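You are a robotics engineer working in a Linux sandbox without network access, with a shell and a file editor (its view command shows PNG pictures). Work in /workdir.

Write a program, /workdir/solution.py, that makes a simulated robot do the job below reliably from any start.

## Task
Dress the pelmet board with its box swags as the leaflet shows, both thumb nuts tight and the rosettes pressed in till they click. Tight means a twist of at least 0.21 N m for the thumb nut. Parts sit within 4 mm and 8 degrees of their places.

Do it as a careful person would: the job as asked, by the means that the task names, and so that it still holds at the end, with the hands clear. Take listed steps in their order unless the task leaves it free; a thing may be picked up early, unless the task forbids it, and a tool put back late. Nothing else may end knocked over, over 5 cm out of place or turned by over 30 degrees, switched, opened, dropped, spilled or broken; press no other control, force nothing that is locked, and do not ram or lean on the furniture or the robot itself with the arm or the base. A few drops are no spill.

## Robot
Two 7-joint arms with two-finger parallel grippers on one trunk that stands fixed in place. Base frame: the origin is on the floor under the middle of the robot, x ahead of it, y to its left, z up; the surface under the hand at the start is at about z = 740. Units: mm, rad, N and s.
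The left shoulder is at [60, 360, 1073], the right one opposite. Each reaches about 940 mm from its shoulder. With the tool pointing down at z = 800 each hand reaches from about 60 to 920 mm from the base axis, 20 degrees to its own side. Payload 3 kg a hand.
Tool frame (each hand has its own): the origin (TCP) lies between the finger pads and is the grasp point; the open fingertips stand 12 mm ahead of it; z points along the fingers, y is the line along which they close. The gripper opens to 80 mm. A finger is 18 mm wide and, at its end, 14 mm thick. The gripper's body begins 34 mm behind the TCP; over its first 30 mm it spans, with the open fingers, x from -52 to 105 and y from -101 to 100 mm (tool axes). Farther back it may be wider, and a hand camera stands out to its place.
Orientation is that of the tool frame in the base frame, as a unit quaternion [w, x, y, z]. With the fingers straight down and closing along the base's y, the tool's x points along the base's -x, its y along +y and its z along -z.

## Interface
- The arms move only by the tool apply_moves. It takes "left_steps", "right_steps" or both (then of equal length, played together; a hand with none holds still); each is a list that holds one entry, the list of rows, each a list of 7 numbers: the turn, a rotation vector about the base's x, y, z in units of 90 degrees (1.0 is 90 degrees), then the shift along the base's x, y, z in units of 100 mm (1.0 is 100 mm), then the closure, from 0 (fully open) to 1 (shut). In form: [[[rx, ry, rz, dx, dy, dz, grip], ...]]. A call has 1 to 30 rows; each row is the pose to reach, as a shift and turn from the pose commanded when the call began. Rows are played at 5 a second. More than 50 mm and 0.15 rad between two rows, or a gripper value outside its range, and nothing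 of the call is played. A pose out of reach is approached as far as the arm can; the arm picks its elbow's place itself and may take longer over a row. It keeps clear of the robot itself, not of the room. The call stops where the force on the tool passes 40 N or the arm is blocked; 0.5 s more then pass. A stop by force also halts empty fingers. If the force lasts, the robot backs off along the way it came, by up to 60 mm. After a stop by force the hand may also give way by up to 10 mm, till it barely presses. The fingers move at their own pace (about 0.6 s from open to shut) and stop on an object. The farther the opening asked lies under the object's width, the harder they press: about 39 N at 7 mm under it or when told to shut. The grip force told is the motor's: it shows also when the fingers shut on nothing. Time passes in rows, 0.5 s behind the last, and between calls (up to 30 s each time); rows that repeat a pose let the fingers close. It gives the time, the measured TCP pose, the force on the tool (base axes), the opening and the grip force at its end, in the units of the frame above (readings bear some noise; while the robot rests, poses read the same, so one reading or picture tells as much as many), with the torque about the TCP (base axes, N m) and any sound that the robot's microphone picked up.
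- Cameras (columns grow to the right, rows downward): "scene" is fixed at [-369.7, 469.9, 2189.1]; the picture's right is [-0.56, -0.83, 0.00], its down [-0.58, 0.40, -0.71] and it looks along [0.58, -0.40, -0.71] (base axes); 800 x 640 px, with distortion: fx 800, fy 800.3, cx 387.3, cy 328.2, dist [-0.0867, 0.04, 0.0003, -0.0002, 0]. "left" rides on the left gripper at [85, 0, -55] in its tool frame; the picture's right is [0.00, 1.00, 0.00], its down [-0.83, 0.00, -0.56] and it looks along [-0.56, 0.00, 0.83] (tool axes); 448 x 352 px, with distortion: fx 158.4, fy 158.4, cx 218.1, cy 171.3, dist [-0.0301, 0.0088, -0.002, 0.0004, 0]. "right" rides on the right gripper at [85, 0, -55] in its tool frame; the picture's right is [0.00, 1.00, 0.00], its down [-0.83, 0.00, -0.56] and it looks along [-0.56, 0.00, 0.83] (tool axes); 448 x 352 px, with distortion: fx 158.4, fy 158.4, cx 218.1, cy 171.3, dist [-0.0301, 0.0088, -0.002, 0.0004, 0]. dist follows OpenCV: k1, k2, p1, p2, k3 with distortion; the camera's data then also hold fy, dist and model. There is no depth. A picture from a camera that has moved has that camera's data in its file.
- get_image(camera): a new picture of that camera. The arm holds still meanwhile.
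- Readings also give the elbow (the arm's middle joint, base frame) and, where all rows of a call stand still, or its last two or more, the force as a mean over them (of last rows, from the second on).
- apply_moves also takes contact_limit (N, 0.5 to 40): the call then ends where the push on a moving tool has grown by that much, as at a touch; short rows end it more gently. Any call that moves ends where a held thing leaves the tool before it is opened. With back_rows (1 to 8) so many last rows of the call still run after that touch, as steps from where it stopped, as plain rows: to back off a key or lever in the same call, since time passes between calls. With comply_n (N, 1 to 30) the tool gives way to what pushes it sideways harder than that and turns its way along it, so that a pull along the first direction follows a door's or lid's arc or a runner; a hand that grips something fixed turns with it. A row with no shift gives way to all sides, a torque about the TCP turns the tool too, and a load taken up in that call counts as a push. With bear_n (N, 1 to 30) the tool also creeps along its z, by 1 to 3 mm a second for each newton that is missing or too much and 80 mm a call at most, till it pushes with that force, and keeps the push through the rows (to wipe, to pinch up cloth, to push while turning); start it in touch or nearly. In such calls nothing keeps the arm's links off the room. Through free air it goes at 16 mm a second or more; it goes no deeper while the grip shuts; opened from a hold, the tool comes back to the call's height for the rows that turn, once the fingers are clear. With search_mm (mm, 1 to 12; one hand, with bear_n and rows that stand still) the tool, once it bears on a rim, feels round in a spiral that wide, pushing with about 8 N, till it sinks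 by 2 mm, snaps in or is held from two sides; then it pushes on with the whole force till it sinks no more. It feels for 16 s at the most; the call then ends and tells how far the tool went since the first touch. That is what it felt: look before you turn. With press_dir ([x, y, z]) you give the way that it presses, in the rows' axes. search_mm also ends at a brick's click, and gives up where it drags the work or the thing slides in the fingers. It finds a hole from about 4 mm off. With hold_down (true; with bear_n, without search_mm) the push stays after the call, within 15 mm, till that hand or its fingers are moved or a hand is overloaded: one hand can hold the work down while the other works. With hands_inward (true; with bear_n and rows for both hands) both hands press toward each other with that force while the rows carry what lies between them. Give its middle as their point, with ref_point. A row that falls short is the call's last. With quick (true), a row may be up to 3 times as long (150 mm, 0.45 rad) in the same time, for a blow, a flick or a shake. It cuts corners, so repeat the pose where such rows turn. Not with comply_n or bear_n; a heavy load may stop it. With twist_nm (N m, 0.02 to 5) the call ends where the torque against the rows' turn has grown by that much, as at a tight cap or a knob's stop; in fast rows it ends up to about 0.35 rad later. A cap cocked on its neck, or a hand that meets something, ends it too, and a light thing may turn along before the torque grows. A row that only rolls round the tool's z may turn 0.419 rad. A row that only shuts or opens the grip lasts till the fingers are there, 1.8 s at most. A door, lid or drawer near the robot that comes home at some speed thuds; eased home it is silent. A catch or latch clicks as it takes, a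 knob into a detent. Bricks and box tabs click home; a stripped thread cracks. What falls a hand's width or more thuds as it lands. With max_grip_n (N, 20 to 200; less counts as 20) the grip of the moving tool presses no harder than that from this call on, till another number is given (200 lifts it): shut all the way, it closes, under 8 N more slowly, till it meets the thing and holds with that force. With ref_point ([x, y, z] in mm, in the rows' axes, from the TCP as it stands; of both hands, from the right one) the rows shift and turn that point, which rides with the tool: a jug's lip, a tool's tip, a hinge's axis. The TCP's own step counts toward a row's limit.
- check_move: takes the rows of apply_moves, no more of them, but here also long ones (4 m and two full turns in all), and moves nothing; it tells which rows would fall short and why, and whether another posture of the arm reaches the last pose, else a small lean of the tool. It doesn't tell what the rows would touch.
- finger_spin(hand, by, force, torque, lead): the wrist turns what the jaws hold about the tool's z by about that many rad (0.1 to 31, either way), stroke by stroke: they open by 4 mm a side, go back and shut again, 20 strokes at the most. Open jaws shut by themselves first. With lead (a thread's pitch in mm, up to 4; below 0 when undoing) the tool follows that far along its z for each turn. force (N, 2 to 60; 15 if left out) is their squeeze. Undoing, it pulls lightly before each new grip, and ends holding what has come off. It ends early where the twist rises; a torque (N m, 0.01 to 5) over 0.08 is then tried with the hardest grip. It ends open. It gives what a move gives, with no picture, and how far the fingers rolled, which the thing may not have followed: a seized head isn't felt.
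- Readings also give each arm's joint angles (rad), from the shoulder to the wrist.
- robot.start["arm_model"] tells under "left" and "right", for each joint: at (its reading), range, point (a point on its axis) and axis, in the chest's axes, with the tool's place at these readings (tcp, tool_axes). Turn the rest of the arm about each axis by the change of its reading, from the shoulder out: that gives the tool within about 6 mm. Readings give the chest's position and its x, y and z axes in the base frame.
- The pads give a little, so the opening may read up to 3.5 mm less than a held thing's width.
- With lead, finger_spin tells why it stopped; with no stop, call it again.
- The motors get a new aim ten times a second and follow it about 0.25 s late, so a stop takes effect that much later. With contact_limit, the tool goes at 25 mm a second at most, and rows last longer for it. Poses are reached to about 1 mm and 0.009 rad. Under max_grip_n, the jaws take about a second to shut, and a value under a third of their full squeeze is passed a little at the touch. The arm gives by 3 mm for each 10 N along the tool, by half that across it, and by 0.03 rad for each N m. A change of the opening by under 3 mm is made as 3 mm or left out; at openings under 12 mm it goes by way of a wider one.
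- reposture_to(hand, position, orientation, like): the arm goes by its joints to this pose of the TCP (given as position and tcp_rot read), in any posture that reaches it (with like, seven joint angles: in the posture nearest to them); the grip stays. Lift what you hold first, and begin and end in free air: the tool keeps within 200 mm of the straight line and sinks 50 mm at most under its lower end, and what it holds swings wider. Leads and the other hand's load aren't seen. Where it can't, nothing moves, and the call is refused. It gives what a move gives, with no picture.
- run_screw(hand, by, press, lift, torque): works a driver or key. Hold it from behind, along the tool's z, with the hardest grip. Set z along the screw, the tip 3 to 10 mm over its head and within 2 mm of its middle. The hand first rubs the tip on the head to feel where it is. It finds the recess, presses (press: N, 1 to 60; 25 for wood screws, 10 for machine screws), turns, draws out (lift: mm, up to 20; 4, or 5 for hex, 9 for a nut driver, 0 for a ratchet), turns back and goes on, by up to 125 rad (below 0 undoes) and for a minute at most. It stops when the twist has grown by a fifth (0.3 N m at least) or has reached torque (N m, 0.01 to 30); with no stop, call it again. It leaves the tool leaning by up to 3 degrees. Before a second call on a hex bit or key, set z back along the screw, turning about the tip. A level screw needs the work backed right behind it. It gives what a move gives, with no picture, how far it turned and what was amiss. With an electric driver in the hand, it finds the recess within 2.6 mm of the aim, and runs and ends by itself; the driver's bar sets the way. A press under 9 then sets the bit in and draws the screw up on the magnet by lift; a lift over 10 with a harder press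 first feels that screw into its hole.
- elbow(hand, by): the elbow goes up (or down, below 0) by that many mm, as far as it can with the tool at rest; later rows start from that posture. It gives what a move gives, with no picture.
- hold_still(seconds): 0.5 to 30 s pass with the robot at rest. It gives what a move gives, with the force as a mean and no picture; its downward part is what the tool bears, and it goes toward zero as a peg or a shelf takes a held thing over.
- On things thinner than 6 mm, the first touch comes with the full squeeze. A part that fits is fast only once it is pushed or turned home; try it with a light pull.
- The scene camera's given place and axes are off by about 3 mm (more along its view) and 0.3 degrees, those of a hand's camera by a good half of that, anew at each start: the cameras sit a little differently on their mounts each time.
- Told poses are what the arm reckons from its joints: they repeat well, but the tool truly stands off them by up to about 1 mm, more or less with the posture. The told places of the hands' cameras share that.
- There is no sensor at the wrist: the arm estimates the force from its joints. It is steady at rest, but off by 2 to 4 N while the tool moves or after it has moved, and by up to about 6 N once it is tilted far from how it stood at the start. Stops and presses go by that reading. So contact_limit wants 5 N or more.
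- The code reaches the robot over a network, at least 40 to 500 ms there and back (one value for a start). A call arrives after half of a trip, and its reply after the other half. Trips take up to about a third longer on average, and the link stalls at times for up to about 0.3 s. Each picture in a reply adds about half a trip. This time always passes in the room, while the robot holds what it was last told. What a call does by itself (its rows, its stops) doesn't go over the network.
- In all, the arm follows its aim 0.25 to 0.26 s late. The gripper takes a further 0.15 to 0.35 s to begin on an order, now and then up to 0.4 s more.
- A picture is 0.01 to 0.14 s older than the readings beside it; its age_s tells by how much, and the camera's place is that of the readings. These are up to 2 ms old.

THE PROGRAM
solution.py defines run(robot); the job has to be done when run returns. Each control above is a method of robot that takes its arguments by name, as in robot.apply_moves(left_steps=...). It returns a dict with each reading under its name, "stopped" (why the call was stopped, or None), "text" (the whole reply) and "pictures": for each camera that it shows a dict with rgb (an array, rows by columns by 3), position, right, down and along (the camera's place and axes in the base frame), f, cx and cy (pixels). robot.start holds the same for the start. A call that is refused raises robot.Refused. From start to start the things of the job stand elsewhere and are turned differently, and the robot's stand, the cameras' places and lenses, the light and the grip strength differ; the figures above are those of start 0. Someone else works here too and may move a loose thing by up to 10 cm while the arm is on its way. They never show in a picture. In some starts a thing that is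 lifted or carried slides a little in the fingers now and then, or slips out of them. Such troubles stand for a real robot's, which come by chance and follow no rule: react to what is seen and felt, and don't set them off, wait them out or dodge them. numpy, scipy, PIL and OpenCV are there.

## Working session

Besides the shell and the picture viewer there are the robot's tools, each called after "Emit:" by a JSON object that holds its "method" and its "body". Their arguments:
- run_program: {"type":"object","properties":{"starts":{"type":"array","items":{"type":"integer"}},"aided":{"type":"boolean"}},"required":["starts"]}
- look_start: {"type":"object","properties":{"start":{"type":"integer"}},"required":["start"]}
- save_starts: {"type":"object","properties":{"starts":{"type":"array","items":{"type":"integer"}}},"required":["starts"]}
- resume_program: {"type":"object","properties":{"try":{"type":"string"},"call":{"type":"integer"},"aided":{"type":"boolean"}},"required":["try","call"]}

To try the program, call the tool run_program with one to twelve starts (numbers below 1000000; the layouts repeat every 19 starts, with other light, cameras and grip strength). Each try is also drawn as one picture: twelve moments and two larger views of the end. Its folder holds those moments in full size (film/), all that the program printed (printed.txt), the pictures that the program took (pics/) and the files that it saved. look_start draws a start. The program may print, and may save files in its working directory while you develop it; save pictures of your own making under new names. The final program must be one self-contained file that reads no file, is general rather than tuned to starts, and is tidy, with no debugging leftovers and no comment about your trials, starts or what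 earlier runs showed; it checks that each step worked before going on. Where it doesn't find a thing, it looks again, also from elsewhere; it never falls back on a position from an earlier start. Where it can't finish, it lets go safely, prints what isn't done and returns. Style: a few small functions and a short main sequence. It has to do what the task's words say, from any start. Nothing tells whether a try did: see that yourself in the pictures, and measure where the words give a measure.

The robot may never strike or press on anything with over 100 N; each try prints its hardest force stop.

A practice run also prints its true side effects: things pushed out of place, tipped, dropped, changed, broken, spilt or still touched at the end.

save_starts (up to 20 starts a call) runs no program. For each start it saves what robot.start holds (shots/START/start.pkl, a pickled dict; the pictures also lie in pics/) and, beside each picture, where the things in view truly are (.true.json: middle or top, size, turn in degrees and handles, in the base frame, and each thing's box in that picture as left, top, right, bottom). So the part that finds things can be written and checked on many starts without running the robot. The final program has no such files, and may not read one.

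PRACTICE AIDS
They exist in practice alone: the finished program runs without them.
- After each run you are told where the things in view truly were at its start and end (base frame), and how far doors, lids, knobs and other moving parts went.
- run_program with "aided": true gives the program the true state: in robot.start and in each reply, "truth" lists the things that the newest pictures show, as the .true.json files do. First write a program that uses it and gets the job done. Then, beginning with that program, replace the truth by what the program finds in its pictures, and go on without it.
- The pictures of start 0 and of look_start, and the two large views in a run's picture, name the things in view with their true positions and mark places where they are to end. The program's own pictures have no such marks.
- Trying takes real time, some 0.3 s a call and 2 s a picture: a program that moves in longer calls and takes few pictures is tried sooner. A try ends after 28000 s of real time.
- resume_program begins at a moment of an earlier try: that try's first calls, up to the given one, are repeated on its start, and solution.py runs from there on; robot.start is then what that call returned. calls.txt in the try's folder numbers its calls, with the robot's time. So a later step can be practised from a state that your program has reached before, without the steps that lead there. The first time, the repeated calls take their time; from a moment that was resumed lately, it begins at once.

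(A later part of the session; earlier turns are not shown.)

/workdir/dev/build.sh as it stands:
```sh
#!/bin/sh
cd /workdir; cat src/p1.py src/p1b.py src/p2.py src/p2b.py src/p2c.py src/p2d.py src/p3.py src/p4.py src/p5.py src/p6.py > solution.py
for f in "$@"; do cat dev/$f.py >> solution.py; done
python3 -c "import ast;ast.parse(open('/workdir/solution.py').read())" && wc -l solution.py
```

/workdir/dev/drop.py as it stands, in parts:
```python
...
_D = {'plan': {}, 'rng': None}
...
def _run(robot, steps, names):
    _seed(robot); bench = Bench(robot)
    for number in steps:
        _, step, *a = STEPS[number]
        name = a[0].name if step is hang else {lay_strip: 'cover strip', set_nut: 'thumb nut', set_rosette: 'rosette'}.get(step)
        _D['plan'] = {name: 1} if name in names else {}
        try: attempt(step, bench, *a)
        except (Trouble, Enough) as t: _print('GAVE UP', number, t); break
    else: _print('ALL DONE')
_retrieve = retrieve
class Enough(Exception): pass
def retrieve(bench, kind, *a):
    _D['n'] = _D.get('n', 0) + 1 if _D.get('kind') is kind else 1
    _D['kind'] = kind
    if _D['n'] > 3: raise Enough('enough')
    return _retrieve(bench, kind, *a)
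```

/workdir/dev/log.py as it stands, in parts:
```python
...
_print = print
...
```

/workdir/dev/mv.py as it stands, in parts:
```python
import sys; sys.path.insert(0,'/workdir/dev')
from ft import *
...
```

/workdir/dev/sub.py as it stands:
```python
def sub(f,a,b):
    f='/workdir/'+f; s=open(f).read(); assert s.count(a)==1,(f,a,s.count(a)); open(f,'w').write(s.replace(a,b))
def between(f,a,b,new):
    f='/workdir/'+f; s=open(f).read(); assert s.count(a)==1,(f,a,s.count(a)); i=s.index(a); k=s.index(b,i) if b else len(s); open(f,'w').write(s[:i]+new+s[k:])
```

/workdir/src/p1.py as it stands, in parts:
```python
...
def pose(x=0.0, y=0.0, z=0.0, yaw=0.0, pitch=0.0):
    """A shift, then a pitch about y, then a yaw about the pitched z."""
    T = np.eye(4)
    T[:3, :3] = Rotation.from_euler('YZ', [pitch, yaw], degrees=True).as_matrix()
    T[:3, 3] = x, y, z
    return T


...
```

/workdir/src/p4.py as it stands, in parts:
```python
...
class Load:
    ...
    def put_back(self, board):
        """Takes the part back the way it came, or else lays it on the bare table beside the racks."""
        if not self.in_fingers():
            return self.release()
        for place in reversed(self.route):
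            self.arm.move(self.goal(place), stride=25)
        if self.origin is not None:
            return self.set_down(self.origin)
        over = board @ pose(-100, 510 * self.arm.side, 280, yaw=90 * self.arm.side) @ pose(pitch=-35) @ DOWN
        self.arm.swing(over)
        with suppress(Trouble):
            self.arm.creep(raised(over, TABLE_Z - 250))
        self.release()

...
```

```bash
cd /workdir && cat > /tmp/e1.py <<'EOF'
import sys; sys.path.insert(0,'/workdir/dev')
from sub import *
sub('src/p4.py',"yaw=90 * self.arm.side) @ pose(pitch=-35)","yaw=65 * self.arm.side) @ pose(pitch=-35)")
sub('dev/drop.py',"except (Trouble, Enough) as t: _print('GAVE UP', number, t); break","except (Trouble, Enough) as t:\n            _print('GAVE UP', number, t); _D['kind'] = None\n            if number < 8: break")
sub('dev/drop.py',"if _D['n'] > 3:","if _D['n'] > 2:")
sub('dev/drop.py',"        _D['plan'] = {name: 1} if name in names else {}","        _D['plan'] = {name: 1} if name in names else {}; _D['kind'] = None")
EOF
python3 /tmp/e1.py; cat > dev/x26.py <<'EOF'

def run(robot): _run(robot, (0, 1, 2, 3, 4, 5, 6, 7, 8, 9, 10, 12, 13, 14, 15), ('thumb nut', 'rosette'))
EOF
dev/build.sh log drop x26
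```

```text
1465 solution.py
```

Emit:
{"method": "run_program", "body": {"starts": [1,3,4,6,12,13], "aided": true}}

```text
start 1: the program ran to its end; ended at 1095 s after 483 calls; force stops 0; side effects: none; picture: runs/052_start1/film.png
truly, at the start (base frame, mm): sample swag middle [587.0, 235.0, 815.0], turned -90.0 degrees; sample swag middle [587.0, -535.0, 815.0], turned -90.0 degrees; pleated tail middle [733.0, 160.0, 832.0], turned -90.0 degrees; pleated tail middle [733.0, -460.0, 832.0], turned -90.0 degrees; fabric bell middle [732.0, 260.0, 858.0], turned -90.0 degrees; cover strip middle [665.0, -131.0, 756.0], turned -95.0 degrees; thumb nut middle [560.0, -51.0, 747.0], turned -120.0 degrees; gold rosette middle [760.0, -554.0, 814.0], turned -90.0 degrees; thumb nut middle [583.0, -154.0, 747.0], turned -87.0 degrees; gold rosette middle [760.0, -626.0, 814.0], turned -90.0 degrees
truly, at the end (base frame, mm): sample swag middle [727.0, -35.0, 870.0], turned -90.0 degrees; sample swag middle [727.0, -265.0, 870.0], turned -90.0 degrees; pleated tail middle [723.0, 52.0, 851.0], turned -90.0 degrees; pleated tail middle [722.0, -353.0, 852.0], turned -91.0 degrees; fabric bell middle [722.0, -151.0, 878.0], turned -90.0 degrees; cover strip middle [752.0, -150.0, 943.0], turned -90.0 degrees; thumb nut middle [764.0, -260.0, 956.0], turned -121.0 degrees; gold rosette middle [715.0, 52.0, 943.0], turned -90.0 degrees; thumb nut middle [620.0, -259.0, 747.0], turned -87.0 degrees; gold rosette middle [744.0, -513.0, 754.0], turned -41.0 degrees
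c239 the held thing left the tool; 5 more tries
c310 the thumb nut lies out of reach; 5 more tries
c335 the thumb nut lies out of reach; 4 more tries
GAVE UP 10 enough
c352 the held thing left the tool; 5 more tries
c428 the rosette lies out of reach; 5 more tries
c466 the rosette lies out of reach; 4 more tries
GAVE UP 14 enough
ALL DONE

start 3: the program ran to its end; ended at 1161 s after 565 calls; force stops 0; side effects: none; picture: runs/052_start3/film.png
truly, at the start (base frame, mm): sample swag middle [587.0, 235.0, 815.0], turned -90.0 degrees; sample swag middle [587.0, -535.0, 815.0], turned -90.0 degrees; pleated tail middle [733.0, 160.0, 832.0], turned -90.0 degrees; pleated tail middle [733.0, -460.0, 832.0], turned -90.0 degrees; fabric bell middle [732.0, 260.0, 858.0], turned -90.0 degrees; cover strip middle [657.0, -127.0, 756.0], turned -90.0 degrees; thumb nut middle [576.0, -159.0, 747.0], turned -100.0 degrees; gold rosette middle [760.0, -554.0, 814.0], turned -90.0 degrees; thumb nut middle [569.0, -102.0, 747.0], turned -119.0 degrees; gold rosette middle [760.0, -626.0, 814.0], turned -90.0 degrees
truly, at the end (base frame, mm): sample swag middle [727.0, -36.0, 870.0], turned -90.0 degrees; sample swag middle [727.0, -265.0, 870.0], turned -90.0 degrees; pleated tail middle [724.0, 52.0, 851.0], turned -90.0 degrees; pleated tail middle [724.0, -353.0, 851.0], turned -90.0 degrees; fabric bell middle [721.0, -150.0, 877.0], turned -90.0 degrees; cover strip middle [752.0, -150.0, 943.0], turned -90.0 degrees; thumb nut middle [622.0, -252.0, 747.0], turned -101.0 degrees; gold rosette middle [716.0, 52.0, 943.0], turned -90.0 degrees; thumb nut middle [657.0, -93.0, 747.0], turned -58.0 degrees; gold rosette middle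 [761.0, -514.0, 753.0], turned -110.0 degrees
c229 the held thing left the tool; 5 more tries
c244 stopped in row 3 (right hand): the held thing left the tool; 4 more tries
c268 the thumb nut lies out of reach; 3 more tries
c288 the thumb nut lies out of reach; 2 more tries
GAVE UP 8 enough
c294 the thumb nut is not on its stud; 5 more tries
c298 the thumb nut is not on its stud; 4 more tries
c302 the thumb nut is not on its stud; 3 more tries
c306 the thumb nut is not on its stud; 2 more tries
c310 the thumb nut is not on its stud; 1 more tries
c314 the thumb nut is not on its stud; 0 more tries
GAVE UP 9 the thumb nut is not on its stud
c336 the thumb nut lies out of reach; 5 more tries
c356 the thumb nut lies out of reach; 4 more tries
GAVE UP 10 enough
c372 the held thing left the tool; 5 more tries
c382 stopped in row 11 (right hand): the force on the tool changed by as much as was asked; 4 more tries
c415 the rosette is not where it was; 3 more tries
c498 the fingers missed the rosette; 5 more tries
c547 the fingers missed the rosette; 4 more tries
GAVE UP 14 enough
ALL DONE

start 4: the program ran to its end; ended at 1653 s after 770 calls; force stops 0; side effects: none; picture: runs/052_start4/film.png
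truly, at the start (base frame, mm): sample swag middle [587.0, 235.0, 815.0], turned -90.0 degrees; sample swag middle [587.0, -535.0, 815.0], turned -90.0 degrees; pleated tail middle [733.0, 160.0, 832.0], turned -90.0 degrees; pleated tail middle [733.0, -460.0, 832.0], turned -90.0 degrees; fabric bell middle [732.0, 260.0, 858.0], turned -90.0 degrees; cover strip middle [667.0, -142.0, 756.0], turned -99.0 degrees; thumb nut middle [555.0, -64.0, 747.0], turned -104.0 degrees; gold rosette middle [760.0, -554.0, 814.0], turned -90.0 degrees; thumb nut middle [551.0, -140.0, 747.0], turned -95.0 degrees; gold rosette middle [760.0, -626.0, 814.0], turned -90.0 degrees
truly, at the end (base frame, mm): sample swag middle [727.0, -36.0, 870.0], turned -90.0 degrees; sample swag middle [727.0, -264.0, 870.0], turned -90.0 degrees; pleated tail middle [723.0, 52.0, 851.0], turned -90.0 degrees; pleated tail middle [724.0, -353.0, 851.0], turned -90.0 degrees; fabric bell middle [722.0, -150.0, 878.0], turned -90.0 degrees; cover strip middle [752.0, -149.0, 943.0], turned -90.0 degrees; thumb nut middle [764.0, -260.0, 956.0], turned -123.0 degrees; gold rosette middle [680.0, 287.0, 771.0], turned 121.0 degrees; thumb nut middle [685.0, -263.0, 747.0], turned -95.0 degrees; gold rosette middle [635.0, -625.0, 753.0], turned 71.0 degrees; pelmet leaflet middle [1067.0, -151.0, 973.0], turned -92.0 degrees
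c231 the held thing left the tool; 5 more tries
c296 the thumb nut lies out of reach; 5 more tries
c321 the thumb nut lies out of reach; 4 more tries
GAVE UP 10 enough
c338 the held thing left the tool; 5 more tries
c354 the rosette is no longer as it was gripped; 4 more tries
c420 the fingers missed the rosette; 3 more tries
c485 the fingers missed the rosette; 2 more tries
GAVE UP 12 enough
c508 the left hand cannot reach; 5 more tries
c522 the left hand cannot reach; 4 more tries
c534 the left hand cannot reach; 3 more tries
c546 the left hand cannot reach; 2 more tries
c558 the left hand cannot reach; 1 more tries
c570 the left hand cannot reach; 0 more tries
GAVE UP 13 the left hand cannot reach
c585 the held thing left the tool; 5 more tries
c641 the fingers missed the rosette; 4 more tries
c680 the rosette lies out of reach; 3 more tries
GAVE UP 14 enough
c710 the right hand cannot reach; 5 more tries
c722 the right hand cannot reach; 4 more tries
c734 the right hand cannot reach; 3 more tries
c746 the right hand cannot reach; 2 more tries
c758 the right hand cannot reach; 1 more tries
c770 the right hand cannot reach; 0 more tries
GAVE UP 15 the right hand cannot reach
ALL DONE

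start 6: the program ran to its end; ended at 1126 s after 496 calls; force stops 0; side effects: none; picture: runs/052_start6/film.png
truly, at the start (base frame, mm): sample swag middle [587.0, 235.0, 815.0], turned -90.0 degrees; sample swag middle [587.0, -535.0, 815.0], turned -90.0 degrees; pleated tail middle [733.0, 160.0, 832.0], turned -90.0 degrees; pleated tail middle [733.0, -460.0, 832.0], turned -90.0 degrees; fabric bell middle [732.0, 260.0, 858.0], turned -90.0 degrees; cover strip middle [679.0, -151.0, 756.0], turned -88.0 degrees; thumb nut middle [558.0, -123.0, 747.0], turned -122.0 degrees; gold rosette middle [760.0, -554.0, 814.0], turned -90.0 degrees; thumb nut middle [561.0, -233.0, 747.0], turned -81.0 degrees; gold rosette middle [760.0, -626.0, 814.0], turned -90.0 degrees
truly, at the end (base frame, mm): sample swag middle [726.0, -36.0, 870.0], turned -90.0 degrees; sample swag middle [726.0, -265.0, 870.0], turned -90.0 degrees; pleated tail middle [723.0, 52.0, 852.0], turned -90.0 degrees; pleated tail middle [723.0, -353.0, 852.0], turned -90.0 degrees; fabric bell middle [722.0, -150.0, 877.0], turned -90.0 degrees; cover strip middle [751.0, -149.0, 943.0], turned -90.0 degrees; thumb nut middle [621.0, -41.0, 747.0], turned -121.0 degrees; gold rosette middle [716.0, 53.0, 943.0], turned -90.0 degrees; gold rosette middle [638.0, -465.0, 757.0], turned -82.0 degrees
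c240 the held thing left the tool; 5 more tries
c306 the thumb nut lies out of reach; 5 more tries
c326 the thumb nut lies out of reach; 4 more tries
GAVE UP 10 enough
c341 the held thing left the tool; 5 more tries
c392 the held thing left the tool; 5 more tries
c430 the rosette lies out of reach; 4 more tries
c478 the fingers missed the rosette; 3 more tries
GAVE UP 14 enough
ALL DONE

start 12: the program ran to its end; ended at 1074 s after 494 calls; force stops 0; side effects: none; picture: runs/052_start12/film.png
truly, at the start (base frame, mm): sample swag middle [587.0, 235.0, 815.0], turned -90.0 degrees; sample swag middle [587.0, -535.0, 815.0], turned -90.0 degrees; pleated tail middle [733.0, 160.0, 832.0], turned -90.0 degrees; pleated tail middle [733.0, -460.0, 832.0], turned -90.0 degrees; fabric bell middle [732.0, 260.0, 858.0], turned -90.0 degrees; cover strip middle [676.0, -141.0, 756.0], turned -94.0 degrees; thumb nut middle [555.0, -13.0, 747.0], turned -107.0 degrees; gold rosette middle [760.0, -554.0, 814.0], turned -90.0 degrees; thumb nut middle [550.0, -263.0, 747.0], turned -116.0 degrees; gold rosette middle [760.0, -626.0, 814.0], turned -90.0 degrees
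truly, at the end (base frame, mm): 
c223 the held thing left the tool; 5 more tries
c288 the thumb nut lies out of reach; 5 more tries
c313 the thumb nut lies out of reach; 4 more tries
GAVE UP 10 enough
c330 the held thing left the tool; 5 more tries
c420 the fingers missed the rosette; 5 more tries
c474 the fingers missed the rosette; 4 more tries
GAVE UP 14 enough
ALL DONE

start 13: the program ran to its end; ended at 876 s after 375 calls; force stops 6, the hardest at 126 N; side effects: none; picture: runs/052_start13/film.png
truly, at the start (base frame, mm): sample swag middle [587.0, 235.0, 815.0], turned -90.0 degrees; sample swag middle [587.0, -535.0, 815.0], turned -90.0 degrees; pleated tail middle [733.0, 160.0, 832.0], turned -90.0 degrees; pleated tail middle [733.0, -460.0, 832.0], turned -90.0 degrees; fabric bell middle [732.0, 260.0, 858.0], turned -90.0 degrees; cover strip middle [650.0, -132.0, 756.0], turned -90.0 degrees; thumb nut middle [562.0, -8.0, 747.0], turned -110.0 degrees; gold rosette middle [761.0, -554.0, 814.0], turned -90.0 degrees; thumb nut middle [558.0, -250.0, 747.0], turned -93.0 degrees; gold rosette middle [761.0, -626.0, 814.0], turned -90.0 degrees
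truly, at the end (base frame, mm): sample swag middle [727.0, -35.0, 870.0], turned -90.0 degrees; sample swag middle [727.0, -265.0, 870.0], turned -90.0 degrees; pleated tail middle [723.0, 53.0, 851.0], turned -90.0 degrees; pleated tail middle [724.0, -352.0, 852.0], turned -90.0 degrees; fabric bell middle [722.0, -150.0, 878.0], turned -90.0 degrees; cover strip middle [751.0, -149.0, 943.0], turned -90.0 degrees; thumb nut middle [608.0, -32.0, 747.0], turned -111.0 degrees; gold rosette middle [715.0, 53.0, 943.0], turned -90.0 degrees; thumb nut middle [764.0, -260.0, 956.0], turned -99.0 degrees; gold rosette middle [715.0, -351.0, 943.0], turned -90.0 degrees; pelmet leaflet middle [1065.0, -149.0, 973.0], turned -89.0 degrees
c224 the held thing left the tool; 5 more tries
c265 stopped in row 8 (right hand): the force on the tool passed its limit at 126 N (the readings are from after the stop); 5 more tries
c270 stopped in row 8 (right hand): the force on the tool passed its limit at 110 N (the readings are from after the stop); 4 more tries
c275 stopped in row 8 (right hand): the force on the tool passed its limit at 105 N (the readings are from after the stop); 3 more tries
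c280 stopped in row 8 (right hand): the force on the tool passed its limit at 84 N (the readings are from after the stop); 2 more tries
c285 stopped in row 8 (right hand): the force on the tool passed its limit at 107 N (the readings are from after the stop); 1 more tries
c290 stopped in row 8 (right hand): the force on the tool passed its limit at 123 N (the readings are from after the stop); 0 more tries
GAVE UP 10 stopped in row 8 (right hand): the force on the tool passed its limit at 123 N (the readings are from after the stop)
c304 the held thing left the tool; 5 more tries
c353 the held thing left the tool; 5 more tries
ALL DONE
```

```bash
cd /workdir; grep -B7 -m1 "passed its limit" runs/052_start13/log.txt | cut -c1-175 | sed -E 's/ +/ /g'; for s in 1 3 4 6 12 13; do grep -A4 "DROP thumb" runs/052_start$s/log.txt | grep DROP | sed -E 's/ +/ /g'; grep "TRUTH thumb" runs/052_start$s/log.txt | sed -E 's/tool.*//; s/ +/ /g; s/ TRUTH thumb nut//' | grep -E " 74[0-9]\.| 75[0-9]\." | tail -n +3 | tr '\n' ' '; echo; done
```

```text
 c255 t594 r attempt/finger [ 27.26 -110.2 38.89 -0.63 0.42 -100.62] F [1.3, -0.8, -1.6] o 44.5 17.453
 c257 t633 r attempt/finger [ 26.76 -110.69 38.39 0.26 -0.37 51.88] F [1.3, 0.1, -3.1] o 44.5 the twist at the wrist rose to the torque asked for 2.827
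 TRUTH thumb nut [ 764. -260. 956. -104. 0.] tool [ 763. -259.13 1008.47]
 c259 v52 check_placed at [ 27.01 -110.27 37.51 0.02 -0.01 0.01] moved [-0.29 -0.27 0.21 0.02 -0.01 0.01] [0.91 0.75]
== set_nut [1] call 259
 c260 t637 r open/apply_ [ 26.56 -110.82 83.39 0.26 -0.37 51.88] F [0.9, -0.6, -2.1] o 79.5 
 c263 v53 search [-130.2 117. 0. ] [1. 1.] | [ -77.5 -137.7 -0. ] [0.2 0.4] | [-118.8 -137.6 -0. ] [0.1 0.4]
 c265 t647 r move/apply_ [-130.28 116.04 -70.8 -0.11 -0.11 -90.15] F [1.7, 0.3, -2.4] o 79.5 row 8 (right hand): the force on the tool passed its limit at 126 N (the
 DROP thumb nut near [-115. -106. 41.] call 238
 [ 620. -259. 747. -87. 0.]  
 DROP thumb nut near [-115. -101. -86.] call 228
 [ 622. -252. 747. -101. 0.]   [657. -93. 747. -58. 0.]  
 DROP thumb nut near [ -29. -110. 72.] call 230
 [ 685. -263. 747. -95. 0.]  
 DROP thumb nut near [-115. 111. -21.] call 239
 [ 621. -41. 747. -121. 0.]  
 DROP thumb nut near [-116. 110. -54.] call 222

 DROP thumb nut near [-115. 110. -149.] call 223
 [ 608. -32. 747. -111. 0.]  
```

```bash
cd /workdir && wc -l src/*.py && cat dev/build.sh
```

```text
   75 src/p1.py
   82 src/p1b.py
  113 src/p2.py
   27 src/p2b.py
  103 src/p2c.py
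   63 src/p2d.py
  180 src/p3.py
  246 src/p4.py
  147 src/p5.py
  286 src/p6.py
 1322 total
#!/bin/sh
cd /workdir; cat src/p1.py src/p1b.py src/p2.py src/p2b.py src/p2c.py src/p2d.py src/p3.py src/p4.py src/p5.py src/p6.py > solution.py
for f in "$@"; do cat dev/$f.py >> solution.py; done
python3 -c "import ast;ast.parse(open('/workdir/solution.py').read())" && wc -l solution.py
```

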